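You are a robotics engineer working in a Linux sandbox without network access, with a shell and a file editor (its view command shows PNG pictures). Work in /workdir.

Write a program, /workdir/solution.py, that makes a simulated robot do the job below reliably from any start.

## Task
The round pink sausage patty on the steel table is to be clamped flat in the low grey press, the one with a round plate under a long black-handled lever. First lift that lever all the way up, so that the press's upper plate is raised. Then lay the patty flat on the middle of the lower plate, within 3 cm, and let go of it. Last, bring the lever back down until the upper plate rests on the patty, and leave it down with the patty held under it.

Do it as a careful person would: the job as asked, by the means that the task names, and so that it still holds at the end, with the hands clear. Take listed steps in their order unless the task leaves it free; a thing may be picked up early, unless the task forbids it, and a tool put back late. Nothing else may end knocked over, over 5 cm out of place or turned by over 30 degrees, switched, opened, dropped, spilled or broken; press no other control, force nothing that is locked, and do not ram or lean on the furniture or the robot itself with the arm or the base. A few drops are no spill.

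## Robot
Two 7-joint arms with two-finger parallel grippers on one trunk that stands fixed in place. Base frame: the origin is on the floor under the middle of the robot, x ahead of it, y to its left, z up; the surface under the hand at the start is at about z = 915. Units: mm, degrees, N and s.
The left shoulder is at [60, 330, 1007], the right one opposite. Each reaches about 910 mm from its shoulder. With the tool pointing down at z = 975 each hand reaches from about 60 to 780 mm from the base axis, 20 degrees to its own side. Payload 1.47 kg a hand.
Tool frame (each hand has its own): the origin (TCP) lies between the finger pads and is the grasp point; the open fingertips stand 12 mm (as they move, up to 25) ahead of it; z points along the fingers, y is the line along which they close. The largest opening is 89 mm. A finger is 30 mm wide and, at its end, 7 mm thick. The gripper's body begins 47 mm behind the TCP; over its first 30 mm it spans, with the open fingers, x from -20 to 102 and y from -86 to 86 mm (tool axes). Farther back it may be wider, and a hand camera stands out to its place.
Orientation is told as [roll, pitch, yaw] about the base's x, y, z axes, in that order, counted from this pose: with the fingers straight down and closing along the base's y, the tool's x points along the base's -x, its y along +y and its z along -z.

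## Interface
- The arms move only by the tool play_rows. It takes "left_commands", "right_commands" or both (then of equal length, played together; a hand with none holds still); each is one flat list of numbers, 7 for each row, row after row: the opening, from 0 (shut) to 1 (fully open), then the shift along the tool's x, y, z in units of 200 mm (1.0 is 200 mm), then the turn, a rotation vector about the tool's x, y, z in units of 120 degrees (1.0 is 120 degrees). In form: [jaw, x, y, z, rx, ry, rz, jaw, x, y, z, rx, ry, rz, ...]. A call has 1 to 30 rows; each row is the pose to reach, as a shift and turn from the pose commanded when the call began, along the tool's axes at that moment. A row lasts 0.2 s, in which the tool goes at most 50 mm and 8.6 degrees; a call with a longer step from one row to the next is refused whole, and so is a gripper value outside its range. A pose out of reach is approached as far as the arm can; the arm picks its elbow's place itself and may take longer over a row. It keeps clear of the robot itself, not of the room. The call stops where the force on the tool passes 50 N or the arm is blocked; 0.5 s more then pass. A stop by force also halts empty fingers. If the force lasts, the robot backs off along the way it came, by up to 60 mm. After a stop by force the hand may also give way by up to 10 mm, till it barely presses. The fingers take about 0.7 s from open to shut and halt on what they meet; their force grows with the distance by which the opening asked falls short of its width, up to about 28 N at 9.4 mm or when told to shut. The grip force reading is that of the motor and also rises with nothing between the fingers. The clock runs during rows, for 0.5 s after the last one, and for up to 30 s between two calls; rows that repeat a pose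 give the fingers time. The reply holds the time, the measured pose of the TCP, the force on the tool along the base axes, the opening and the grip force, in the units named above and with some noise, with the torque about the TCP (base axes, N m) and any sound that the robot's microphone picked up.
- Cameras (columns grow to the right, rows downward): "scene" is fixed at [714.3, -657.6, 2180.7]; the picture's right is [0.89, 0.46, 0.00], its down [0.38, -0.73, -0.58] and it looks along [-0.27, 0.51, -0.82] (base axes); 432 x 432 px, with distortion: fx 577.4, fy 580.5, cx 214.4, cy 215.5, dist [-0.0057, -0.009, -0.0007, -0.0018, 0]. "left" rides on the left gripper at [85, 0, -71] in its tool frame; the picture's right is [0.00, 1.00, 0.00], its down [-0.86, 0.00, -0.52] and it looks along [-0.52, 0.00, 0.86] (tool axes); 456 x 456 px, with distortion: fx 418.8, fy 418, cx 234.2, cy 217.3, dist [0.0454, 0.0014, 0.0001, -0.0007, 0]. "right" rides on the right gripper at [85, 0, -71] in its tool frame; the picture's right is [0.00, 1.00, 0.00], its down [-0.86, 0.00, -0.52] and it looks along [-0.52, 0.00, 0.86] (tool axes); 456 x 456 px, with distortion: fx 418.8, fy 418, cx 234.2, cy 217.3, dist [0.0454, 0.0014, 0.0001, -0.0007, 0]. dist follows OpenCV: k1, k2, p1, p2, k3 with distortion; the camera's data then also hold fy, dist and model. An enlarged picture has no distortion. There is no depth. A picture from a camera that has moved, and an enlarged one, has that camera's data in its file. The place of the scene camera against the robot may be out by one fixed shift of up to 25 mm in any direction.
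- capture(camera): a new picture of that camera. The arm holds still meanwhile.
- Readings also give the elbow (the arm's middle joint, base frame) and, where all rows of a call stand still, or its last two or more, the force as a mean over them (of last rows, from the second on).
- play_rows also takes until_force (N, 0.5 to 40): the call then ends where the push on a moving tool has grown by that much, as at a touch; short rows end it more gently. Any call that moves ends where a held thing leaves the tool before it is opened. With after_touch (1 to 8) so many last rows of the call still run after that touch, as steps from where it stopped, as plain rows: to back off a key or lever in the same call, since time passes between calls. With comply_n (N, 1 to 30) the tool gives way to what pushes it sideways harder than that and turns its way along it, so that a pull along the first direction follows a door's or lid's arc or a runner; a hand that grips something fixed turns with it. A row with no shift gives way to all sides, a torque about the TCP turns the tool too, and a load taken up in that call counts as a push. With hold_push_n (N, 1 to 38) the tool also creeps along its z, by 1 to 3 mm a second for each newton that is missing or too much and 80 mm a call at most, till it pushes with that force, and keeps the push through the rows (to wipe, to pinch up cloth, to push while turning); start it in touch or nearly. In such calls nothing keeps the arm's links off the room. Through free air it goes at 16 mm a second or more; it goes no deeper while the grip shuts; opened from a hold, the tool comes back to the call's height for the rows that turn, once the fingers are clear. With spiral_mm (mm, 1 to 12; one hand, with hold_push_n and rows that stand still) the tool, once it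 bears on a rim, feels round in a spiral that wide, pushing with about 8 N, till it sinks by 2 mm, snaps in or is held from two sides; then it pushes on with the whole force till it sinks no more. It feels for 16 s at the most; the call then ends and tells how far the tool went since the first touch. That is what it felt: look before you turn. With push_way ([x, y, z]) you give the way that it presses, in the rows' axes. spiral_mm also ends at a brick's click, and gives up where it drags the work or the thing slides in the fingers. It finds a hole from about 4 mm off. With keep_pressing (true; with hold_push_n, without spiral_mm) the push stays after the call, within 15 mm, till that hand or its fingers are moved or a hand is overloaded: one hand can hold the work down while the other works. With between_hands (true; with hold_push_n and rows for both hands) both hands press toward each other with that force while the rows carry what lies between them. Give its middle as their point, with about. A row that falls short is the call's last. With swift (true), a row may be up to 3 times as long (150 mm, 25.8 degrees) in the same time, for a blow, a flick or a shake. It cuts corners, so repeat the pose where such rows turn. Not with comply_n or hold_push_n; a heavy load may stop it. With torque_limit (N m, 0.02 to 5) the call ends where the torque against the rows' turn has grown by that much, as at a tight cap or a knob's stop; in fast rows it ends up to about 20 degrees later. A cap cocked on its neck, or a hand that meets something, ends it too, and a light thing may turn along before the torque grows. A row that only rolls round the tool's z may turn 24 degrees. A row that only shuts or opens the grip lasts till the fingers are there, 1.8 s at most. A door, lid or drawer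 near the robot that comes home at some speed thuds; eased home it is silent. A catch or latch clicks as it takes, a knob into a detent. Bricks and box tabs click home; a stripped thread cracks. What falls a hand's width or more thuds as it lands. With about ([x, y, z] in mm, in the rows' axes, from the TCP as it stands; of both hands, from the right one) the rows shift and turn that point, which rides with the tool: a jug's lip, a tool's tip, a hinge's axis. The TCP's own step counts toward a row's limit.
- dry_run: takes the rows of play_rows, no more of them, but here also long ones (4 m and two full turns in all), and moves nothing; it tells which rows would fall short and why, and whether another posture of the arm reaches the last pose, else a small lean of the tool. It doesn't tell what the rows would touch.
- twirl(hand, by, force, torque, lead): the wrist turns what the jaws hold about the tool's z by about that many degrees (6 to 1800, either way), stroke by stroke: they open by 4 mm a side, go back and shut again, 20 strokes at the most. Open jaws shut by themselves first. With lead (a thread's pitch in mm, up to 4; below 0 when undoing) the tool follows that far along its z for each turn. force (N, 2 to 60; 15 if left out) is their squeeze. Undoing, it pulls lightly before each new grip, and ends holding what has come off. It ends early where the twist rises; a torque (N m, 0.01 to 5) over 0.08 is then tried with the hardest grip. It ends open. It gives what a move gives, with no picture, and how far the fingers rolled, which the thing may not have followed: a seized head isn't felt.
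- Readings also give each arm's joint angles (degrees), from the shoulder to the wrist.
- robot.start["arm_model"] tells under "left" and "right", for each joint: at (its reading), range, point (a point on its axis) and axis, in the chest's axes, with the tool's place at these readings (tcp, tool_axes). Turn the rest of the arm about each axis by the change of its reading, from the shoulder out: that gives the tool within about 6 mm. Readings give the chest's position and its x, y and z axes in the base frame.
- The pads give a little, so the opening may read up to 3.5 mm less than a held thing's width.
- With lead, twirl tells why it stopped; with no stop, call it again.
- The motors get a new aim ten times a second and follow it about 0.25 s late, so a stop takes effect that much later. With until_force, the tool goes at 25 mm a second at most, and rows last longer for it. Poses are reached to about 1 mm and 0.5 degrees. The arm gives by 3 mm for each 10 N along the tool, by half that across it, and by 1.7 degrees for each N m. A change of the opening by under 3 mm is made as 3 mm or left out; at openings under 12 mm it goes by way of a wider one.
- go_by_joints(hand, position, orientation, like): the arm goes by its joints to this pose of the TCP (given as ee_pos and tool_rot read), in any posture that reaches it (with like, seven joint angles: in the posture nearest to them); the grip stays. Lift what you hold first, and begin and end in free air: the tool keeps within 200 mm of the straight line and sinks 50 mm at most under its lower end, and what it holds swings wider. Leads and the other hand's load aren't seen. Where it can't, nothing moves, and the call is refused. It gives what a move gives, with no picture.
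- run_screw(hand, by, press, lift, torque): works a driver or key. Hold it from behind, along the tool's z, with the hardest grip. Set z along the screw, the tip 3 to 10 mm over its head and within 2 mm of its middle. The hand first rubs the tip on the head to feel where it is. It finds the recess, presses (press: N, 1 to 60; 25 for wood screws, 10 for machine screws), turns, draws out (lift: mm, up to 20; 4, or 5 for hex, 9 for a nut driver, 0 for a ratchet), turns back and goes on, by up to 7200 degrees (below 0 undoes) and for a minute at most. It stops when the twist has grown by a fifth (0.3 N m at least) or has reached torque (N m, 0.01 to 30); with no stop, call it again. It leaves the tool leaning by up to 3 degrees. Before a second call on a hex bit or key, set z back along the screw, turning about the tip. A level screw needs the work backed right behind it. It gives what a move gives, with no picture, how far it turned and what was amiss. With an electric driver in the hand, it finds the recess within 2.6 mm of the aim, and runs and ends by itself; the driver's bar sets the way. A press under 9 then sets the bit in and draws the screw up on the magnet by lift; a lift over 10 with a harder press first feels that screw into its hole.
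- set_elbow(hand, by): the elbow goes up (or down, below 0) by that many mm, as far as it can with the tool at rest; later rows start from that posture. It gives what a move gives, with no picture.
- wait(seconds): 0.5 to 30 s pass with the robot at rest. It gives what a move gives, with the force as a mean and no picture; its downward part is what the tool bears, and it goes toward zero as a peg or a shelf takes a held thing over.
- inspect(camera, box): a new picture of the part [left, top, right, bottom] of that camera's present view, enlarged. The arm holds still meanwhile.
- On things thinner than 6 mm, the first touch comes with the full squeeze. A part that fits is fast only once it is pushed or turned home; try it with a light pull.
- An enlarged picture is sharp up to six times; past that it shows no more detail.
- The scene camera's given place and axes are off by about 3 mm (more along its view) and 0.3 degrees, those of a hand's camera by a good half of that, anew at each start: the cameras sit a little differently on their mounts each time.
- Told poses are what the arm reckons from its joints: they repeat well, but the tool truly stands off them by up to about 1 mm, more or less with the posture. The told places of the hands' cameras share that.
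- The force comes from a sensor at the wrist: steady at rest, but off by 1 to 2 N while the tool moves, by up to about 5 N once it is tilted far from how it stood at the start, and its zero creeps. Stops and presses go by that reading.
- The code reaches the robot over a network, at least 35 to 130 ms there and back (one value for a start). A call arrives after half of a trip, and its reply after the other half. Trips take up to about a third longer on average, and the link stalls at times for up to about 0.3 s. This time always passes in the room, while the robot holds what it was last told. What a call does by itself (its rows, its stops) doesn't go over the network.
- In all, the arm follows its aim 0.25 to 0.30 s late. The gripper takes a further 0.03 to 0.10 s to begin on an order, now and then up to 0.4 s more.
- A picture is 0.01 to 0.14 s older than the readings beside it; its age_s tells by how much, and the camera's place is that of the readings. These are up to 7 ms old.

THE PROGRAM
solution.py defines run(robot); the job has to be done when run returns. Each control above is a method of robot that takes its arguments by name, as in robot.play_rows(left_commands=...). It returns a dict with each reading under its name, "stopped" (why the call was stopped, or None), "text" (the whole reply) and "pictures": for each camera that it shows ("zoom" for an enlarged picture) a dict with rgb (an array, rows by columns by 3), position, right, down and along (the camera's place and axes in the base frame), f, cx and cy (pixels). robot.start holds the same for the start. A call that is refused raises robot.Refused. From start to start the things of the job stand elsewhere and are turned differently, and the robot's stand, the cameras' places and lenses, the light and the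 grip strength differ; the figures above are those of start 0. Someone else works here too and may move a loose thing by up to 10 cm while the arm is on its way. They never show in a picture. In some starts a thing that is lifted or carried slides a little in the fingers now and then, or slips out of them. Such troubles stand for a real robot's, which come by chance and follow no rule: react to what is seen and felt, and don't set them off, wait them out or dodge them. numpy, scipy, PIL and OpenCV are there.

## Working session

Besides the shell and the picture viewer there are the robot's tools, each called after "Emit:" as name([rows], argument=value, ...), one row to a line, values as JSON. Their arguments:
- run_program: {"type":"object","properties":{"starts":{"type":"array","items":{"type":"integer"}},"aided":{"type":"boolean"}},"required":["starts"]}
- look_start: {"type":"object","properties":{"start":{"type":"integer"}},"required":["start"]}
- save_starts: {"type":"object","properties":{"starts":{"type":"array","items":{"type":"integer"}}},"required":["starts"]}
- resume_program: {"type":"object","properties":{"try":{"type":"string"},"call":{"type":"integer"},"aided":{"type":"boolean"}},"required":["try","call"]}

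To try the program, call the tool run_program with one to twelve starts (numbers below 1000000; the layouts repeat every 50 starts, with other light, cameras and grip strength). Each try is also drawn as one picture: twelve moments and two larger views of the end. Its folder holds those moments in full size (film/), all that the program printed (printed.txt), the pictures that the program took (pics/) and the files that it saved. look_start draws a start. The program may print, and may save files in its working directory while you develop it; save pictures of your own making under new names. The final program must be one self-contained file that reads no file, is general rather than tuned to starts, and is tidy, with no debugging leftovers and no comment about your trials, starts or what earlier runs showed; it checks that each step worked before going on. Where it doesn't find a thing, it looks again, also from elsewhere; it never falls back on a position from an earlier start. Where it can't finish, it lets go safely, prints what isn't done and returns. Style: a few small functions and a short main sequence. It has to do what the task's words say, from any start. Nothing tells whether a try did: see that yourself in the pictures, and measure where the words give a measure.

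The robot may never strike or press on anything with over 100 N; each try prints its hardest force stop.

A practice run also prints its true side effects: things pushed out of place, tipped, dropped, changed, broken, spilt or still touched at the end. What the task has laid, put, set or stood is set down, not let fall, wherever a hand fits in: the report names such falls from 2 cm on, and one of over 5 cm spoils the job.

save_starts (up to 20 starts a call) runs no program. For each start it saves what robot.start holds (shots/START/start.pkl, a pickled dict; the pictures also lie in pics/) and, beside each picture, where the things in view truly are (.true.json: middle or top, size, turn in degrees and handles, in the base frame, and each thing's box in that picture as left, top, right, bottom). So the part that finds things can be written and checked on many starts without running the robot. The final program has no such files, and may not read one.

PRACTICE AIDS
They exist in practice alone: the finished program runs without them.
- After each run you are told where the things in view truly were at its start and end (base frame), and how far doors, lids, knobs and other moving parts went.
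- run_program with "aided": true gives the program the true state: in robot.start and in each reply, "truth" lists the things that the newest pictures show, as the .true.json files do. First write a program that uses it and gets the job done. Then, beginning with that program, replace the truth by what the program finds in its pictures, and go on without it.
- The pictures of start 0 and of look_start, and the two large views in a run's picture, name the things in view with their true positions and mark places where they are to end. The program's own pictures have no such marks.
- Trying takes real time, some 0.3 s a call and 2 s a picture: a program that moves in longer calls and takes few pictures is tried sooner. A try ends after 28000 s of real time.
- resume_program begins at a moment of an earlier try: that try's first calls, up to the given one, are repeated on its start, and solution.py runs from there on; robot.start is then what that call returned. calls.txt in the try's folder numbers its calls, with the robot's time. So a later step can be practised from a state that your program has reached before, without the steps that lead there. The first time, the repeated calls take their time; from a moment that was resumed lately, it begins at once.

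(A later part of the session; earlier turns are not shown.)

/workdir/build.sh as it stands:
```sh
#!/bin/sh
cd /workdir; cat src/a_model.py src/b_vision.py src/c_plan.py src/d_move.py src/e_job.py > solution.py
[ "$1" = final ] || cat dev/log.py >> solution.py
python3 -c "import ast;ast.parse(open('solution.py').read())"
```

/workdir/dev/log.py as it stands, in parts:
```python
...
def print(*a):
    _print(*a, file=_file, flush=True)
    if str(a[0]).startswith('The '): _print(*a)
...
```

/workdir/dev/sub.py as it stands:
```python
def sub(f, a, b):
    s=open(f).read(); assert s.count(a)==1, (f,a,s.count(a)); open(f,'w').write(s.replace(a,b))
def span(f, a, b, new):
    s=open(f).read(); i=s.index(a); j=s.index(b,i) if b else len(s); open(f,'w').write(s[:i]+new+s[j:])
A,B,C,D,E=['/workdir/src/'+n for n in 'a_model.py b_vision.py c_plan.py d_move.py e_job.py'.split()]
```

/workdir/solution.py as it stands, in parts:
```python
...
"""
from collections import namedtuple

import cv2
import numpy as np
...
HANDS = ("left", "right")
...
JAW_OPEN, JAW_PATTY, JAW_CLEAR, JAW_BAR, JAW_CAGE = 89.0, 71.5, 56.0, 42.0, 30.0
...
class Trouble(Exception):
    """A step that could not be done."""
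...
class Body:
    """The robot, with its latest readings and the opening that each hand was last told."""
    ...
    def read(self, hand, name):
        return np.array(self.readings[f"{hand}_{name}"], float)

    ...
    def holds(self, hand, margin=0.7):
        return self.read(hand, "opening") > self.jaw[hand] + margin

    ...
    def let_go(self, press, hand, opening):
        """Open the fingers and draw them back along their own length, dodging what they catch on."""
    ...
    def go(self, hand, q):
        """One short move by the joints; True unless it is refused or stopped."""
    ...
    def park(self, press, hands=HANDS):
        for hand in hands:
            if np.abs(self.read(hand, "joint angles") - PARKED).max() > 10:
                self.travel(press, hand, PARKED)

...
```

```bash
cd /workdir && sed -n 760,1200p solution.py
```

```text
    cost = np.linalg.norm(spots - WORK_MIDDLE, axis=1) / 6 - distance(own[-1] + 80 * UP, press.solids())
    return spots[free][np.argsort(cost[free])]


# ---------------------------------------------------------------- moving

class Body:
    """The robot, with its latest readings and the opening that each hand was last told."""

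    def __init__(self, robot):
        self.robot, self.readings = robot, robot.start
        self.arms = {hand: Arm(robot.start, hand) for hand in HANDS}
        self.jaw = {hand: JAW_OPEN for hand in HANDS}
        self.scene_shift = np.zeros(3)

    def read(self, hand, name):
        return np.array(self.readings[f"{hand}_{name}"], float)

    def pose(self, hand):
        turned = Rotation.from_euler("xyz", self.read(hand, "tool_rot"), degrees=True)
        return self.read(hand, "ee_pos"), turned.as_matrix() @ TOOL_DOWN

    def picture(self, camera):
        picture = dict(self.robot.capture(camera=camera)["pictures"][camera])
        picture["position"] = np.array(picture["position"]) + self.scene_shift * (camera == "scene")
        return picture

    def space(self, press, hand, opening, least_gap=0.0, other_q=PARKED):
        return Space(press, self.arms[hand], self.arms[OTHER[hand]], other_q, opening, least_gap)

    def play(self, hand, poses, **options):
        """Play one row for each pose after the first, at which the hand is taken to be; True unless stopped."""
        place, axes = poses[0]
        rows = [np.r_[self.jaw[hand] / JAW_OPEN, (p - place) @ axes / 200, spin(axes.T @ a) / 120] for p, a in poses]
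        self.readings = self.robot.play_rows(**{f"{hand}_commands": np.ravel(rows[1:]).tolist()}, **options)
        return not self.readings["stopped"]

    def follow(self, hand, places, axes, pace, told=None, **options):
        """Move through the poses, by at most pace mm a row; True unless stopped.

        An arm under load gives way, so its rows have to count from the pose that it was last told."""
        poses = [told or self.pose(hand)]
        for place, turned in zip(np.reshape(places, (-1, 3)), np.reshape(axes, (-1, 3, 3))):
            start, start_axes = poses[-1]
            twist = spin(start_axes.T @ turned)
            count = int(max(np.linalg.norm(place - start) / pace, np.linalg.norm(twist) / min(pace / 3, 6))) + 1
            poses += [(between(start, place, share),
                       start_axes @ Rotation.from_rotvec(twist * share, degrees=True).as_matrix())
                      for share in np.arange(1, count + 1) / count]
        return all(self.play(hand, poses[k:k + 31], **options) for k in range(0, len(poses) - 1, 30))

    def grip(self, hand, opening):
        """Move the fingers and tell the opening at which they halt."""
        if opening != self.jaw[hand]:
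            self.jaw[hand] = opening
            self.play(hand, [self.pose(hand)] * 4)
        return self.read(hand, "opening")

    def holds(self, hand, margin=0.7):
        return self.read(hand, "opening") > self.jaw[hand] + margin

    def way_back(self, press, hand):
        """The farthest pose, up to a finger's length behind the hand, to which its arm has room."""
        place, axes = self.pose(hand)
        places = place - np.outer(np.arange(0, 90, 5), axes[:, 2])
        q = self.arms[hand].solve(np.tile(self.read(hand, "joint angles"), (len(places), 1)), places, axes[None], 8)[0]
        room = np.minimum.accumulate(self.space(press, hand, self.jaw[hand]).arm_room(q))
        return places[room > min(room[0] - 0.05, LEAST_ROOM)][-1], axes

    def let_go(self, press, hand, opening):
        """Open the fingers and draw them back along their own length, dodging what they catch on."""
        self.grip(hand, opening)
        end, axes = self.way_back(press, hand)
        for _ in range(6):
            if self.follow(hand, end, axes, 15, until_force=10):
                return
            aside = 5 * axes[:, 1] * np.sign(self.read(hand, "force") @ axes[:, 1])
            self.follow(hand, self.pose(hand)[0] + aside, axes, 5, until_force=10)
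            end += aside
        raise Trouble(f"the {hand} hand could not be drawn back")

    def go(self, hand, q):
        """One short move by the joints; True unless it is refused or stopped."""
        place, axes, _ = self.arms[hand].pose(q[None])
        orientation = Rotation.from_matrix(axes[0] @ TOOL_DOWN).as_euler("xyz", degrees=True)
        try:
            self.readings = self.robot.go_by_joints(hand=hand, position=place[0].tolist(),
                                                    orientation=orientation.tolist(), like=q.tolist())
        except self.robot.Refused:
            return False
        return not self.readings["stopped"]

    def travel(self, press, hand, goal):
        """Take the empty hand to a posture, by a route that keeps clear of everything known."""
        for attempt in range(5):
            q = self.read(hand, "joint angles")
            if np.abs(q - goal).max() < 1:
                return
            other_q = self.read(OTHER[hand], "joint angles")
            space = self.space(press, hand, self.jaw[hand], 35 + press.doubt, other_q)
            corners = joint_route(space, q, goal, straight=attempt == 0)
            if corners is not None and all(self.go(hand, stop) for stop in split_route(corners)):
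                return
        raise Trouble(f"the {hand} arm found no free way")

    def park(self, press, hands=HANDS):
        for hand in hands:
            if np.abs(self.read(hand, "joint angles") - PARKED).max() > 10:
                self.travel(press, hand, PARKED)

    def plan(self, press, task, efforts=EFFORTS, hands=HANDS):
        """The best plan that any of the hands has for a task, or None."""
        plans = []
        for effort, enough in efforts:
            plans += [search(hand, self.space(press, hand, task.opening, task.least_gap), task,
                             self.read(hand, "joint angles"), effort) for hand in hands]
            best = max(plans, key=lambda plan: plan.score)
            if best.room > enough:
                break
        return best if best.room > LEAST_ROOM else None

    def take_up(self, press, plan):
        """Go to the first pose of a plan, with the other arm out of the way."""
        self.park(press, [OTHER[plan.hand]])
        self.grip(plan.hand, plan.opening)
        self.travel(press, plan.hand, plan.q)


# ---------------------------------------------------------------- the job

def look_at(body, press, place):
    """A hand camera's picture of a place, or None where no hand gets there."""
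    plan = body.plan(press, view_task(press, place))
    if plan is None:
        return None
    body.take_up(press, plan)
    return body.picture(plan.hand)


def press_pictures(body):
    """Pictures in which to search for the press: as the robot stands, then with the arms drawn back."""
    yield body.picture("scene")
    yield from (body.picture(hand) for hand in HANDS)
    body.park(Press(5000, 0, 0))
    yield body.picture("scene")
    yield from (body.picture(hand) for hand in HANDS)


def locate_press(body):
    """Find the press from afar, measure it from nearby, and correct the scene camera's place by it."""
    for picture in press_pictures(body):
        rough = fit_press(picture, press_guesses(picture))
        if rough is not None:
            break
    else:
        raise Trouble("the press was not found")
    rough.doubt = 25
    for along in (150, 90, 200):
        picture = look_at(body, rough, rough.to_base(on_lever(0, along)))
        press = picture and fit_press(picture, rough.stand + rng.uniform(-1, 1, (8000, 3)) * [45, 45, 4])
        if press is not None:
            note_fruit(picture, press)
            body.park(press)
            picture = body.picture("scene")
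            from_afar = fit_press(picture, press.stand + rng.uniform(-1, 1, (8000, 3)) * [45, 45, 3])
            if from_afar is not None:
                body.scene_shift = press.to_base(PLATE) - from_afar.to_base(PLATE)
            picture["position"] += body.scene_shift
            note_fruit(picture, press)
            press.patty = find_patty(picture, on_bench(press))
            return press
    raise Trouble("the press could not be measured")


def feel_lever(body, press, hand, way, idle_force=0):
    """The lever's angle and the torque with which it resists the finger that pushes its handle."""
    place, axes = body.pose(hand)
    place, ahead = press.to_own(place) - HINGE, axes[:, 2] @ press.axes
    pad = place - ahead * place[1] / ahead[1]
    radius, slack = np.linalg.norm(pad), body.read(hand, "opening") / 2 - HANDLE_RADIUS
    lead = (radius - BAR_END) * np.sin(np.radians(HANDLE_BEND)) + way * slack
    force = (body.read(hand, "force") - idle_force) @ press.axes
    return np.degrees(np.arctan2(pad[2], pad[0]) - lead / radius), way * np.cross(pad, force)[1]


def seat_depth(body, press, hand):
    """How far the fingertips reach past the middle of the handle."""
    place, axes = body.pose(hand)
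    across, _, ahead = press.axes[:, 1] @ axes
    return press.to_own(place)[1] * np.sign(ahead) + fingertip(JAW_CAGE) * abs(ahead) + 15 * abs(across)


def turn_hand(body, press, plan, told, start, end, push=0):
    """Move the hand along the handle's arc between two angles; gives the pose told last, or None if stopped.

    Pushing up (1) or down (-1) with a finger that slopes off the handle, it also leans toward the lever."""
    places, axes = (part[0] for part in cage_poses(press, plan.choice[None], np.linspace(start, end, 4)[1:]))
    ahead = axes[-1, :, 2] @ press.axes @ turn("y", -end - HANDLE_BEND)
    slope = max(0, -push * ahead[2]) / ahead[1]
    places = places + LEAN_IN * slope * press.axes[:, 1]
    moved = body.follow(plan.hand, places, axes, 14, told, until_force=40)
    return (places[-1], axes[-1]) if moved else None


def swing_lever(body, press, plan, goal, most_lag=np.inf):
    """Swing the lever by its handle and ease off. It "bears" at the goal, "stalls" short of it or "slips" away.

    Where the handle works its way toward the fingertips, easing off on the way seats it anew."""
    way, idle_force = 1 if goal == LEVER_UP else -1, body.read(plan.hand, "force")
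    aim, told, stops = press.angle, None, 0
    for _ in range(70):
        step = np.clip(way * (goal - press.angle) - 3, 0.6, 9)
        told = turn_hand(body, press, plan, told, aim, aim + way * step, way)
        angle, torque = feel_lever(body, press, plan.hand, way, idle_force)
        gain = way * (angle - press.angle)
        swinging = told and gain > 5
        if swinging:
            if torque < LEAST_FRICTION:
                return "slips"
            press.friction = torque
        press.angle, left, excess = angle, way * (goal - angle), torque - press.friction
        aim, stops = (aim + way * step, stops) if told else (angle, stops + 1)
        bears = left < 1.5 and excess > BEARING_TORQUE if told else left < 0
        if bears or excess > 3 * BEARING_TORQUE or left < -5 or step - gain > most_lag or stops > 3:
            break
        if swinging and seat_depth(body, press, plan.hand) < 9:
            aim, told = angle, turn_hand(body, press, plan, told, aim, angle)
    turn_hand(body, press, plan, told, aim, press.angle)
    return "bears" if bears else "stalls"


def take_lever(body, plan):
    """Bring the fingers round the lever and leave them loosely closed; True if it was felt between them."""
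    if not body.follow(plan.hand, plan.places[[NEAR, GRASP]], plan.axes[[NEAR, GRASP]], 20, until_force=8):
        return False
    body.grip(plan.hand, HANDLE_RADIUS)
    felt = body.holds(plan.hand, 4)
    body.grip(plan.hand, JAW_CAGE)
    return felt


def swing_together(body, press, plan, helper):
    """Raise the lever with both hands, a short step of each in turn, and ease both off."""
    poses = list(zip(helper.places, helper.axes))
    aim, told = press.angle, None
    for k, goal in enumerate(press.angle + np.linspace(0.1, 1, 10) * SHARED_SWING, GRASP):
        if not body.follow(helper.hand, *poses[k + 1], 14, poses[k], until_force=40):
            break
        aim, told = goal, turn_hand(body, press, plan, told, aim, goal, 1)
        if told is None:
            break
    else:
        body.follow(helper.hand, *poses[RELEASE - 1], 14, poses[RELEASE])
    press.angle = feel_lever(body, press, plan.hand, 1)[0]
    turn_hand(body, press, plan, told, aim if told else press.angle, press.angle)


def lend_hand(body, press, plan):
    """Where the other hand can get at the bar, let it help a stalled arm part of the way up."""
    hand, held = OTHER[plan.hand], body.read(plan.hand, "joint angles")
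    helper = body.plan(press, helper_task(press, plan), hands=[hand])
    if helper and body.space(press, hand, JAW_BAR, other_q=held).arm_room(helper.q[None]) > LEAST_ROOM:
        body.grip(hand, JAW_BAR)
        body.travel(press, hand, helper.q)
        if take_lever(body, helper):
            swing_together(body, press, plan, helper)
        body.let_go(press, hand, JAW_BAR)
        body.park(press, [hand])


def work_lever(body, press, goal):
    """Take the handle between the fingers, swing the lever till it bears, and let go; True if it did."""
    plan = body.plan(press, lever_task(press, goal))
    if plan is None:
        raise Trouble("no hand can reach the lever")
    body.take_up(press, plan)
    outcome = take_lever(body, plan) and swing_lever(body, press, plan, goal, 6.5)
    if outcome == "stalls":
        if press.angle + SHARED_SWING < goal:
            lend_hand(body, press, plan)
        outcome = swing_lever(body, press, plan, goal)
    body.let_go(press, plan.hand, JAW_CLEAR)
    body.park(press)
    return outcome == "bears"


def set_lever(body, press, goal):
    """Bring the lever to its goal, and see that it stays there."""
    for _ in range(4):
        done = work_lever(body, press, goal)
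        seen = lever_angle(body.picture("scene"), press)
        if done and (seen is None or abs(seen - press.angle) < 12):
            return
        if seen is not None:
            press.angle = seen
    raise Trouble(f"the lever stands at about {press.angle:.0f} degrees, not at {goal:.0f}")


def seek_patty(body, press, hint, misses):
    """Look for the patty with the scene camera, then with the hands' cameras: at the hint, then all over."""
    body.park(press)
    picture = body.picture("scene")
    note_fruit(picture, press)
    patty = find_patty(picture, apart_from(on_bench(press), misses, 30))
    for spot in [hint, *press.to_base(LOOKOUTS)]:
        if patty is None:
            picture = look_at(body, press, spot)
            patty = picture and find_patty(picture, on_bench(press), 0.6)
    if patty is None:
        raise Trouble("it was not found")
    return patty


def plan_move(body, press, patty):
    """The patty's next move: onto the plate or, where that is tight, to a spot from which it is easier."""
    plate = press.to_base(PLATE)
    plan = body.plan(press, carry_task(press, patty, plate))
    move, room = Move(carry_task, plate, plan), plan.room if plan else 0
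    detours = [(carry_task, spot, plate, 0.5) for spot in apart_from(press.to_base(RELAYS), [patty, *press.fruit], 80)]
    detours += [(slide_task, spot, spot, 0.35) for spot in slide_spots(press, patty)[:8]]
    for task, spot, onward_goal, enough in detours:
        if room < enough + 0.4 * (move.task is slide_task):
            first = body.plan(press, task(press, patty, spot), EFFORTS[:2])
            onward = first and body.plan(press, carry_task(press, spot, onward_goal), EFFORTS[:2])
            if onward and min(first.room, onward.room) - 0.1 > room:
                move, room = Move(task, spot, first), min(first.room, onward.room) - 0.1
    return move


def home_in(body, press, move, patty):
    """Fit the plan to the patty as the hand sees it, come nearer, and see that it is still there; else None."""
    plan, hand = move.plan, move.plan.hand
    body.take_up(press, plan)
    picture = body.picture(hand)
    note_fruit(picture, press)
    seen = find_patty(picture, on_bench(press, patty, 200))
    if seen is None or np.linalg.norm(seen - patty) > 20:
        return None
    space = body.space(press, hand, body.jaw[hand])
    ways = screen(space, move.task(press, seen, move.goal).ways(plan.choice[None]))
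    if rate(space, ways, body.read(hand, "joint angles")[None], 10)[0][0] < min(0.35, plan.room / 3):
        return None
    if body.follow(hand, ways.places[0, :GRASP], plan.axes[:GRASP], 15, until_force=8):
        again = find_patty(body.picture(hand), on_bench(press, seen, 200))
        if again is not None and (np.abs((again - seen) @ plan.axes[GRASP]) < [10, 3, 10]).all():
            return plan._replace(places=ways.places[0])
    body.follow(hand, ways.places[0, HOVER], plan.axes[HOVER], 15)
    return None


def ease_down(body, hand, place, axes):
    """Move the last stretch slowly, and stop at a touch; True if that was at the place."""
    for _ in range(2):
        body.follow(hand, place, axes, 2, until_force=4)
        if np.linalg.norm(body.pose(hand)[0] - place) < 5:
            return True
    return False


def lift_patty(body, plan):
    """Close the fingers lightly on the patty and lift; True if it came along."""
    hand = plan.hand
    return (any(body.grip(hand, opening) > opening + 1.3 for opening in (JAW_PATTY, JAW_PATTY - 3.1))
            and body.follow(hand, plan.places[LIFTED], plan.axes[LIFTED], 8) and body.holds(hand))


def carry_patty(body, plan, goal):
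    """Carry the held patty over the goal and lower it; if the way is barred, lower it where it is."""
    hand, places, axes = plan.hand, plan.places, plan.axes
    if body.follow(hand, places[LIFTED + 1:OVER + 1], axes[LIFTED + 1:OVER + 1], 20):
        end = places[RELEASE] - 2 * UP
    else:
        end = np.r_[body.pose(hand)[0][:2], places[RELEASE, 2] - goal[2] + TABLE]
    if body.holds(hand):
        ease_down(body, hand, end, body.pose(hand)[1])


def slide_patty(body, plan):
    """Bear lightly on the patty that the fingertips touch, and draw it along."""
    shift = body.pose(plan.hand)[0] - UP - plan.places[GRASP]
    body.follow(plan.hand, plan.places[[GRASP, RELEASE]] + shift, plan.axes[[GRASP, RELEASE]], 5, until_force=8)


def move_patty(body, press, patty):
    """Move the patty toward the plate once. Gives where it was looked for afterwards, and where it showed."""
    move = plan_move(body, press, patty)
    if move.plan is None:
        return patty, None
    hand, plan = move.plan.hand, home_in(body, press, move, patty)
    if plan is not None:
        down = ease_down(body, hand, plan.places[GRASP], plan.axes[GRASP])
        if move.task is slide_task:
            slide_patty(body, plan)
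        elif down and lift_patty(body, plan):
            carry_patty(body, plan, move.goal)
        else:
            press.vain_pinches.append((patty, plan.axes[GRASP, :, 1]))
        patty = np.r_[body.pose(hand)[0][:2], TABLE]
        body.let_go(press, hand, plan.opening)
    return patty, find_patty(body.picture(hand), on_bench(press, patty, 200))


def lay_patty(body, press):
    """Get the patty onto the middle of the lower plate, and see it lying there."""
    plate, patty, misses = press.to_base(PLATE), None, []
    hint, press.patty = plate if press.patty is None else press.patty, None
    for _ in range(25):
        if patty is None:
            patty = seek_patty(body, press, hint, misses)
        if np.linalg.norm(patty - plate) < NEAR_ENOUGH:
            return
        hint, patty = move_patty(body, press, patty)
        if patty is None:
            misses.append(hint)
        if len(misses) > 7:
            break
    raise Trouble("it could not be brought onto the plate")


def is_clamped(body, press):
    """The lever came to bear before the plates met, and the patty doesn't show beside them."""
    plate = press.to_base(PLATE)
    press.patty = find_patty(body.picture("scene"), apart_from(on_bench(press, plate, 140), [plate], 30), 0.6)
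    return press.patty is None and press.angle > LEVER_EMPTY + 0.5


def run(robot):
    body = Body(robot)
    try:
        press = locate_press(body)
        for _ in range(3):
            set_lever(body, press, LEVER_UP)
            lay_patty(body, press)
            set_lever(body, press, LEVER_ON_PATTY)
            if is_clamped(body, press):
                return
        raise Trouble("it did not stay under the upper plate")
    except (Trouble, robot.Refused) as trouble:
        print("The patty is not clamped in the press:", trouble)
```

```bash
cd /workdir && ls; ls -d */030* 2>/dev/null | head -20; cat dev/lg.sh; cat dev/log.py | head -80
```

```text
build.sh
dev
mont.py
pics
runs
shots
solution.py
src
src_bak2
src_bak3
src_bak4
src_bak5
src_bak6
src_bak7
start0
tab.py
runs/030_start180
runs/030_start207
runs/030_start223
runs/030_start230
runs/030_start273
runs/030_start307
runs/030_start357
runs/030_start52
runs/030_start63
runs/030_start74
runs/030_start86
runs/030_start97
#!/bin/sh
# lg.sh run  -> compact log
sed -E 's/, /,/g; s/ +/ /g; s/\[ /[/g; s/; the commanded.*//; s/stopped in row/STOP/; s/\((left|right) hand\)//' /workdir/runs/$1/log.txt


# ---- development logging
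import time as _t
_print = print
_file = open('log.txt', 'w')
def print(*a):
    _print(*a, file=_file, flush=True)
    if str(a[0]).startswith('The '): _print(*a)
np.set_printoptions(suppress=True, precision=1, linewidth=200)
class _Log:
    def __init__(s, r): s.r, s.start, s.Refused, s.n = r, r.start, r.Refused, 0
    def __getattr__(s, name):
        def call(**kw):
            s.n += 1
            try: L = getattr(s.r, name)(**kw)
            except s.r.Refused as e:
                print(f'#{s.n}', name, 'REFUSED', e, {k: np.round(v, 1) if isinstance(v, list) and len(v) < 9 else v for k, v in kw.items() if 'commands' not in k}); raise
            if name in ('capture', 'inspect'): print(f'#{s.n}', name, kw, *[(t['name'][-6:], t.get('now'), t['centre']) for t in L.get('truth', []) if t['name'] in ('tortilla press lever', 'sausage patty')]); return L
            h = kw.get('hand') or ('left' if 'left_commands' in kw else 'right')
            x = f"n{len(kw[h + '_commands']) // 7}" if name == 'play_rows' else 'dq%.0f' % np.abs(np.array(kw['like']) - L[h + '_joint angles']).max() if 'like' in kw else ''
            print(f'#{s.n}', name[:4], x, L['time_s'], h[0], L[h + '_ee_pos'], L[h + '_tool_rot'], 'F', L[h + '_force'], 'op', L[h + '_opening'], L[h + '_grip_force'], 'q', np.round(L[h + '_joint angles']).astype(int), (L['stopped'] or '')[:110], *[f"LEVER {t['now']}" for t in L.get('truth', []) if t['name'] == 'tortilla press lever'])
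            if 'short' in L['text']: print('   TEXT', L['text'][:300])
            return L
        return call
def _show(v):
    if isinstance(v, Press): return f'Press {v.stand} fruit {v.fruit}'
    if isinstance(v, Plan): return f'Plan {v.hand} score {v.score:.2f} room {v.room:.2f} choice {(v.choice * 100).round()} q {v.q.round()}'
    if callable(v): return v.__name__
    if isinstance(v, tuple): return '(' + ', '.join(map(_show, v)) + ')'
    return str(v)
def _trace(name, extra=None):
    f = globals()[name]
    def g(*a, **k):
        t = _t.process_time(); v = f(*a, **k)
        print('>>', name, _show(v), extra(*a) if extra else '', f'[{_t.process_time() - t:.1f}s]'); return v
    globals()[name] = g
for _n in 'seat_depth swing_lever feel_lever fit_press lever_angle search find_patty plan_move ease_down lift_patty carry_patty home_in is_clamped'.split(): _trace(_n)
_trace('note_fruit', lambda p, press: press.fruit)
_trace('work_lever', lambda b, press, g: f'angle {press.angle:.1f}')
_fd = find_disc
def find_disc(pic, im, c, r, h):
    v = _fd(pic, im, c, r, h)
    if r == PATTY_RADIUS: print('   disc', v[0], round(v[1], 2))
    return v
_run = run
def run(robot): _run(_Log(robot))
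```

```bash
cd /workdir && dev/lg.sh 030_start52 | grep -v '>> search' | awk '/lift_patty/{print prev3; print prev2; print prev1; print; f=6; next} f>0{print; f--} {prev3=prev2; prev2=prev1; prev1=$0}' | cut -c1-170 | head -100
```

```text
>> ease_down True [0.0s]
#78 play n3 140.1 l [632.1,273.6,937.5] [-0.1,-8.6,135.8] F [-1.2,-0.2,1.2] op 74.5 7.7 q [32 31 -32 84 10 76 -45] 
#79 play n4 141.5 l [632.9,272.7,964.5] [0.0,-8.5,135.8] F [-0.5,0.1,-1.1] op 74.5 7.8 q [31 30 -32 80 10 80 -44] 
>> lift_patty True [0.0s]
#80 play n29 143.8 l [574.2,127.7,964.3] [-0.1,-8.4,113.7] F [-0.4,-0.2,-0.3] op 70.9 0.1 q [45 23 -26 89 4 76 -47] STOP 9 : the held thing left the tool
>> carry_patty None [0.0s]
#81 play n3 145.2 l [574.2,127.7,964.3] [-0.1,-8.4,113.7] F [-0.3,0.1,0.0] op 88.7 0.1 q [45 23 -26 89 4 76 -47] 
#82 play n6 149.2 l [579.0,116.7,1048.0] [-0.1,-8.4,113.7] F [-0.2,0.2,0.0] op 88.7 0.2 q [43 25 -25 72 4 91 -47] 
#83 capture {'camera': 'left'}
 disc [584.1 161.4 915. ] 1.0
>> ease_down True [0.0s]
#112 play n3 197.7 l [582.0,161.9,939.6] [-0.1,18.6,171.1] F [0.1,-0.3,2.4] op 73.5 5.6 q [4 5 15 122 -8 35 15] 
#113 play n5 200.1 l [583.9,161.2,970.5] [0.3,18.2,171.2] F [0.0,-0.3,-0.7] op 73.5 6.1 q [4 4 15 118 -6 40 14] 
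>> lift_patty True [0.0s]
#114 play n23 201.1 l [567.3,109.0,972.4] [0.0,18.6,175.6] F [0.0,-0.1,0.0] op 70.9 0.0 q [9 4 17 117 -12 42 29] STOP 3 : the held thing left the tool
>> carry_patty None [0.0s]
#115 play n3 202.6 l [567.4,108.9,972.3] [0.0,18.6,175.6] F [0.4,-0.2,-0.2] op 88.7 0.0 q [9 4 17 117 -12 42 29] 
#116 play n6 206.6 l [540.5,110.7,1053.4] [0.0,18.6,175.6] F [0.3,-0.2,-0.1] op 88.7 0.1 q [9 -4 18 113 -7 54 26] 
#117 capture {'camera': 'left'}
 disc [587. 149.1 915. ] 1.0
>> ease_down True [0.0s]
#136 play n3 245.6 l [582.8,151.1,939.1] [-0.1,19.1,136.7] F [-0.2,-0.1,0.4] op 73.5 6.1 q [30 7 -13 120 16 38 -38] 
#137 play n4 247.1 l [583.6,151.1,967.2] [0.3,18.5,136.8] F [0.1,-0.2,-0.3] op 70.9 0.0 q [29 5 -13 116 14 43 -36] STOP 4 : the held thing left the tool
>> lift_patty False [0.0s]
#138 play n3 248.5 l [583.8,151.2,967.4] [0.3,18.6,136.8] F [-0.1,-0.3,-0.3] op 88.7 0.0 q [29 5 -13 116 14 43 -36] 
#139 play n6 252.6 l [564.8,169.9,1048.3] [0.3,18.6,136.9] F [0.3,-0.3,-0.2] op 88.7 0.0 q [28 -3 -14 112 10 55 -33] 
#140 capture {'camera': 'left'}
 disc [585.9 145.3 915. ] 1.0
>> find_patty [585.9 145.3 915. ] [0.1s]
>> plan_move (carry_task,[566.5 -15.6 930. ],Plan left score 0.20 room 0.57 choice [67. 33. 27. 44. 9. 16. 53. 59.] q [12. 36. 24. 60. -24. 101. 143.]) [18.9s]
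>> ease_down True [0.0s]
#151 play n3 290.1 l [590.4,142.8,938.4] [-0.3,17.0,-69.6] F [-0.5,0.1,0.3] op 73.5 6.9 q [6 32 25 80 -23 85 145] 
#152 play n5 291.7 l [590.8,142.7,973.9] [0.1,17.2,-69.5] F [-0.2,0.2,-0.7] op 73.5 6.3 q [8 31 24 76 -23 90 144] 
>> lift_patty True [0.0s]
#153 play n25 296.6 l [511.5,-47.8,973.7] [-0.2,17.2,-122.8] F [-0.5,0.4,0.4] op 70.9 0.0 q [19 31 38 80 -35 83 118] STOP 22 : the held thing left the tool
>> carry_patty None [0.0s]
#154 play n3 298.3 l [511.6,-47.8,973.8] [-0.1,17.3,-122.8] F [-0.4,0.1,0.1] op 88.7 0.1 q [19 31 38 80 -35 83 118] 
#155 play n6 302.3 l [498.0,-69.3,1054.6] [-0.1,17.3,-122.8] F [0.0,0.5,0.3] op 88.7 0.2 q [27 33 37 63 -34 97 115] 
#156 capture {'camera': 'left'}
 disc [472.6 -55.6 925. ] 0.83
>> ease_down True [0.0s]
#178 play n3 345.9 r [465.0,-55.4,949.3] [-0.2,12.9,-172.0] F [0.3,0.0,1.7] op 73.5 5.6 q [37 -3 -1 127 -8 45 34] 
#179 play n2 346.9 r [464.8,-55.7,964.2] [0.0,13.4,-172.0] F [0.1,0.2,0.1] op 73.5 5.9 q [37 -4 -1 126 -9 47 34] 
>> lift_patty True [0.0s]
#180 play n27 349.4 r [360.4,64.7,964.9] [0.4,13.2,-159.5] F [0.3,0.5,0.6] op 70.9 0.2 q [46 -2 10 123 -10 49 41] STOP 10 : the held thing left the tool
>> carry_patty None [0.0s]
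#181 play n3 350.8 r [360.2,64.7,964.8] [0.4,13.2,-159.4] F [0.2,0.6,0.5] op 88.7 0.1 q [46 -2 10 123 -10 49 41] 
#182 play n6 354.8 r [342.0,58.1,1048.0] [0.4,13.2,-159.4] F [-0.1,0.3,0.4] op 88.7 0.1 q [46 -8 11 116 -7 62 39] 
#183 capture {'camera': 'right'}
 disc [400.6 20.8 915. ] 1.0
>> ease_down True [0.0s]
#194 play n3 374.9 r [399.4,22.9,936.7] [0.4,-2.3,-88.7] F [-0.4,0.0,1.7] op 74.9 9.0 q [42 6 6 114 -3 61 -43] 
#195 play n4 376.3 r [400.8,21.7,962.4] [-0.1,-2.1,-88.6] F [0.3,0.3,0.0] op 74.9 8.8 q [41 5 6 111 -2 65 -44] 
>> lift_patty True [0.0s]
#196 play n16 379.1 r [504.1,35.0,963.4] [-0.3,-2.0,-53.6] F [0.0,0.2,0.8] op 70.9 0.0 q [37 21 4 90 -4 69 -85] STOP 12 : the held thing left the tool
>> carry_patty None [0.0s]
#197 play n3 380.5 r [504.0,34.8,963.1] [-0.3,-2.0,-53.6] F [-0.1,0.2,0.8] op 88.7 0.0 q [37 21 4 90 -4 69 -85] 
#198 play n6 384.5 r [502.7,37.5,1048.2] [-0.3,-2.0,-53.6] F [0.4,0.3,0.7] op 88.7 0.0 q [37 20 4 77 -4 83 -85] 
#199 capture {'camera': 'right'}
 disc [466.6 40.3 925. ] 1.0
>> ease_down True [0.0s]
#207 play n3 398.5 r [463.0,43.0,948.7] [-0.2,-16.5,-28.3] F [0.1,0.4,1.3] op 73.2 5.4 q [41 13 8 105 -21 60 -92] 
#208 play n3 399.9 r [464.3,41.9,965.4] [0.0,-16.1,-27.9] F [0.1,0.3,1.1] op 70.9 0.1 q [41 12 8 104 -20 62 -94] STOP 3 : the held thing left the tool
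>> lift_patty False [0.0s]
#209 play n3 401.3 r [464.2,42.0,965.4] [0.0,-16.1,-27.8] F [0.0,0.3,0.7] op 88.7 0.1 q [41 12 8 104 -20 62 -94] 
#210 play n6 405.4 r [443.6,53.2,1047.5] [0.0,-16.1,-27.8] F [0.3,0.0,0.8] op 88.7 0.1 q [42 9 10 94 -18 74 -95] 
#211 capture {'camera': 'right'}
 disc [465.3 38.9 925. ] 0.92
>> find_patty [465.3 38.9 925. ] [0.1s]
>> plan_move (carry_task,[566.5 -15.6 930. ],Plan right score 0.41 room 0.55 choice [15. 47. 45. 7. 48. 54. 32. 4.] q [-1. -0. 61. 116. -42. 60. -86.]) [20.6s]
>> ease_down True [0.0s]
#219 play n3 438.8 r [462.1,38.5,951.1] [0.1,-36.6,-13.6] F [-0.4,0.0,1.3] op 73.9 6.6 q [15 9 40 118 -53 52 -80] 
#220 play n3 440.0 r [462.5,39.3,968.5] [-0.2,-37.1,-13.4] F [0.2,-0.2,0.3] op 73.9 5.8 q [15 8 41 117 -51 54 -82] 
>> lift_patty True [0.0s]
#221 play n9 442.5 r [565.2,-14.8,967.6] [-0.1,-36.8,-26.8] F [0.3,0.1,0.2] op 73.9 6.3 q [13 19 34 104 -54 60 -81] 
#222 play n8 444.6 r [565.5,-15.9,959.6] [-0.2,-36.8,-26.7] F [0.2,-0.3,1.3] op 73.9 6.0 q [13 19 34 104 -55 60 -80] STOP 8 : the force on the tool changed by as much as 
#223 play n4 445.9 r [565.0,-15.2,959.6] [-0.2,-36.8,-26.8] F [0.0,0.1,1.5] op 73.9 5.9 q [13 19 34 104 -55 60 -80] STOP 3 : the force on the tool changed by as much as w
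>> ease_down False [0.0s]
>> carry_patty None [0.0s]
#224 play n3 447.3 r [565.7,-15.7,959.4] [-0.2,-36.8,-26.8] F [0.1,-0.3,1.1] op 88.7 0.1 q [13 19 34 104 -55 60 -80] 
```

```bash
cd /workdir/dev && python3 - <<'EOF'
from sub import *
sub(A, "from collections import namedtuple\n", "from collections import namedtuple\nfrom contextlib import suppress\n")
sub(E, '''def run(robot):
    body = Body(robot)
''', '''def stand_down(body, press):
    """Let go of what a hand still holds, and take the arms away as far as they can go."""
    for hand in HANDS:
        with suppress(Trouble, body.robot.Refused):
            if body.jaw[hand] <= JAW_CAGE or body.holds(hand):
                body.let_go(press, hand, JAW_CLEAR if body.jaw[hand] < JAW_CLEAR else JAW_OPEN)
            body.park(press, [hand])


def run(robot):
    body, press = Body(robot), None
''')
sub(E, '''        print("The patty is not clamped in the press:", trouble)
''', '''        print("The patty is not clamped in the press:", trouble)
        if press is not None:
            stand_down(body, press)
''')
EOF
cd /workdir && ./build.sh && cat >> solution.py <<'EOF'
def swing_lever(*a, **k):
    raise Trouble("injected fault")
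EOF
tail -45 src/e_job.py
```

```text
    hint, press.patty = plate if press.patty is None else press.patty, None
    for _ in range(25):
        if patty is None:
            patty = seek_patty(body, press, hint, misses)
        if np.linalg.norm(patty - plate) < NEAR_ENOUGH:
            return
        hint, patty = move_patty(body, press, patty)
        if patty is None:
            misses.append(hint)
        if len(misses) > 7:
            break
    raise Trouble("it could not be brought onto the plate")


def is_clamped(body, press):
    """The lever came to bear before the plates met, and the patty doesn't show beside them."""
    plate = press.to_base(PLATE)
    press.patty = find_patty(body.picture("scene"), apart_from(on_bench(press, plate, 140), [plate], 30), 0.6)
    return press.patty is None and press.angle > LEVER_EMPTY + 0.5


def stand_down(body, press):
    """Let go of what a hand still holds, and take the arms away as far as they can go."""
    for hand in HANDS:
        with suppress(Trouble, body.robot.Refused):
            if body.jaw[hand] <= JAW_CAGE or body.holds(hand):
                body.let_go(press, hand, JAW_CLEAR if body.jaw[hand] < JAW_CLEAR else JAW_OPEN)
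            body.park(press, [hand])


def run(robot):
    body, press = Body(robot), None
    try:
        press = locate_press(body)
        for _ in range(3):
            set_lever(body, press, LEVER_UP)
            lay_patty(body, press)
            set_lever(body, press, LEVER_ON_PATTY)
            if is_clamped(body, press):
                return
        raise Trouble("it did not stay under the upper plate")
    except (Trouble, robot.Refused) as trouble:
        print("The patty is not clamped in the press:", trouble)
        if press is not None:
            stand_down(body, press)
```

Emit:
run_program(starts=[0], aided=true)

```text
start 0: the program ran to its end; ended at 74 s after 42 calls; force stops 0; side effects: none; picture: runs/031_start0/film.png
truly, at the start (base frame, mm): tortilla press lever middle [398.0, -71.0, 978.0], turned to 95.0 degrees (shut 0.0, open 102.0); sausage patty middle [648.0, 218.0, 921.0], turned 73.0 degrees; tortilla press plate top [481.0, -78.0, 930.0], turned -95.0 degrees; can opener head middle [488.0, -419.0, 1147.0], slid to 0.0 (shut 0.0, open 85.0); citrus press lever middle [625.0, 332.0, 1294.0], turned to -0.0 degrees (shut 0.0, open 110.0); can opener crank middle [479.0, -473.0, 1274.0], turned to 0.0 degrees (shut 0.0, open 360.0); orange half middle [490.0, 196.0, 933.0], turned -95.0 degrees; juice glass middle [390.0, 522.0, 958.0], turned -95.0 degrees; orange half middle [507.0, 108.0, 933.0], turned -95.0 degrees
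truly, at the end (base frame, mm): tortilla press lever middle [398.0, -71.0, 977.0], turned to 95.2 degrees (shut 0.0, open 102.0); sausage patty middle [648.0, 218.0, 921.0], turned 73.0 degrees; tortilla press plate top [481.0, -78.0, 930.0], turned -95.0 degrees; can opener crank middle [479.0, -473.0, 1274.0], turned to 0.0 degrees (shut 0.0, open 360.0)
truly, parts that move: tortilla press lever turns from 0 (shut) to 102 (open) degrees: 95 at the start, 95 to 95.2 on the way, 95.2 at the end; can opener head slides from 0 (shut) to 85 (open) mm: 0 at the start, 0 to 0 on the way, 0 at the end; citrus press lever turns from 0 (shut) to 110 (open) degrees: -0 at the start, -0 to -0 on the way, -0 at the end; can opener crank turns from 0 (shut) to 360 (open) degrees: 0 at the start, 0 to 0 on the way, 0 at the end
The patty is not clamped in the press: injected fault
```

```bash
cd /workdir && dev/lg.sh 031_start0 | tail -14 | cut -c1-150; ./build.sh final && cp -r src src_bak8 && awk 'length>120' solution.py | wc -l && python3 - <<'EOF'
import ast,re
s=open('/workdir/solution.py').read()
t=ast.parse(s)
names=set()
for n in ast.walk(t):
    if isinstance(n,(ast.FunctionDef,ast.ClassDef)): names.add(n.name)
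for n in t.body:
    if isinstance(n,ast.Assign):
        for x in ast.walk(n.targets[0]):
            if isinstance(x,ast.Name): names.add(x.id)
    if isinstance(n,(ast.Import,ast.ImportFrom)):
        for a in n.names: names.add(a.asname or a.name)
print('unused:',[n for n in names if len(re.findall(r'\b'+n+r'\b',s))<2])
for f in ast.walk(t):
    if isinstance(f,ast.FunctionDef):
        st={x.id for x in ast.walk(f) if isinstance(x,ast.Name) and isinstance(x.ctx,ast.Store)}|{a.arg for a in f.args.args}
        ld={x.id for x in ast.walk(f) if isinstance(x,ast.Name) and isinstance(x.ctx,ast.Load)}
        u=st-ld-{'_','self'}
        if u: print(f.name,u)
print(re.findall(r'open\(|print\(|truth',s))
EOF
md5sum solution.py
```

```text
#30 go_b dq3 49.4 l [203.1,240.3,1033.2] [6.3,-19.0,163.3] F [-0.1,0.4,-0.2] op 56.2 0.1 q [-28 -57 30 140 22 112 -26] LEVER 95.0
#31 go_b dq0 50.8 l [220.9,114.4,997.2] [52.1,-17.3,150.6] F [0.8,0.4,0.1] op 56.2 0.1 q [-25 -34 31 147 52 107 -31] LEVER 95.0
#32 go_b dq2 52.2 l [272.5,34.6,1010.9] [90.4,-18.6,158.8] F [0.6,0.3,0.1] op 56.2 0.1 q [-23 -11 32 154 84 102 -37] LEVER 95.0
#33 play n6 56.4 l [239.6,-49.0,1011.6] [90.3,-18.7,159.3] F [0.2,0.6,0.1] op 56.2 0.0 q [-12 -14 41 155 102 93 -34] LEVER 95.0
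#34 play n3 58.0 l [239.8,-49.0,1011.9] [90.4,-18.7,159.3] F [1.2,0.3,1.5] op 23.8 27.3 q [-12 -14 41 155 102 93 -34] LEVER 95.2
#35 play n3 59.4 l [239.8,-49.0,1011.9] [90.4,-18.7,159.3] F [0.6,0.6,0.2] op 30.4 0.1 q [-12 -14 41 155 102 93 -34] LEVER 95.2
The patty is not clamped in the press: injected fault
#36 play n3 61.0 l [239.8,-49.0,1011.9] [90.4,-18.7,159.3] F [0.5,0.8,0.1] op 56.6 0.0 q [-12 -14 41 155 102 93 -34] LEVER 95.2
#37 play n6 65.0 l [270.0,31.3,1011.4] [90.4,-18.7,159.3] F [0.5,0.4,0.3] op 56.6 0.1 q [-20 -12 31 155 85 102 -36] LEVER 95.2
#38 go_b dq3 67.5 l [203.6,40.5,1045.1] [60.1,-21.5,128.0] F [0.5,0.3,0.2] op 56.6 0.1 q [-18 -15 41 129 52 111 -24] LEVER 95.2
#39 go_b dq0 68.9 l [215.8,85.5,1105.5] [13.5,-31.9,127.9] F [0.2,-0.2,0.0] op 56.6 0.0 q [-20 -19 56 104 19 121 -14] LEVER 95.2
#40 go_b dq1 70.3 l [292.0,111.2,1189.0] [42.0,-29.3,168.6] F [0.2,0.3,0.0] op 56.6 0.0 q [-26 -23 25 110 51 122 10] LEVER 95.2
#41 go_b dq2 71.8 l [210.3,195.5,1272.1] [13.0,-5.5,173.2] F [0.0,0.1,0.0] op 56.6 0.1 q [-12 -39 12 95 25 128 6] LEVER 95.2
#42 go_b dq0 73.8 l [81.3,329.9,1354.9] [-0.3,19.8,180.0] F [-0.2,0.1,0.0] op 56.6 0.1 q [0 -55 0 80 0 135 0] LEVER 95.2
0
unused: []
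['print(']
85f55db100193f7fda14e30b09c0353a  solution.py
```

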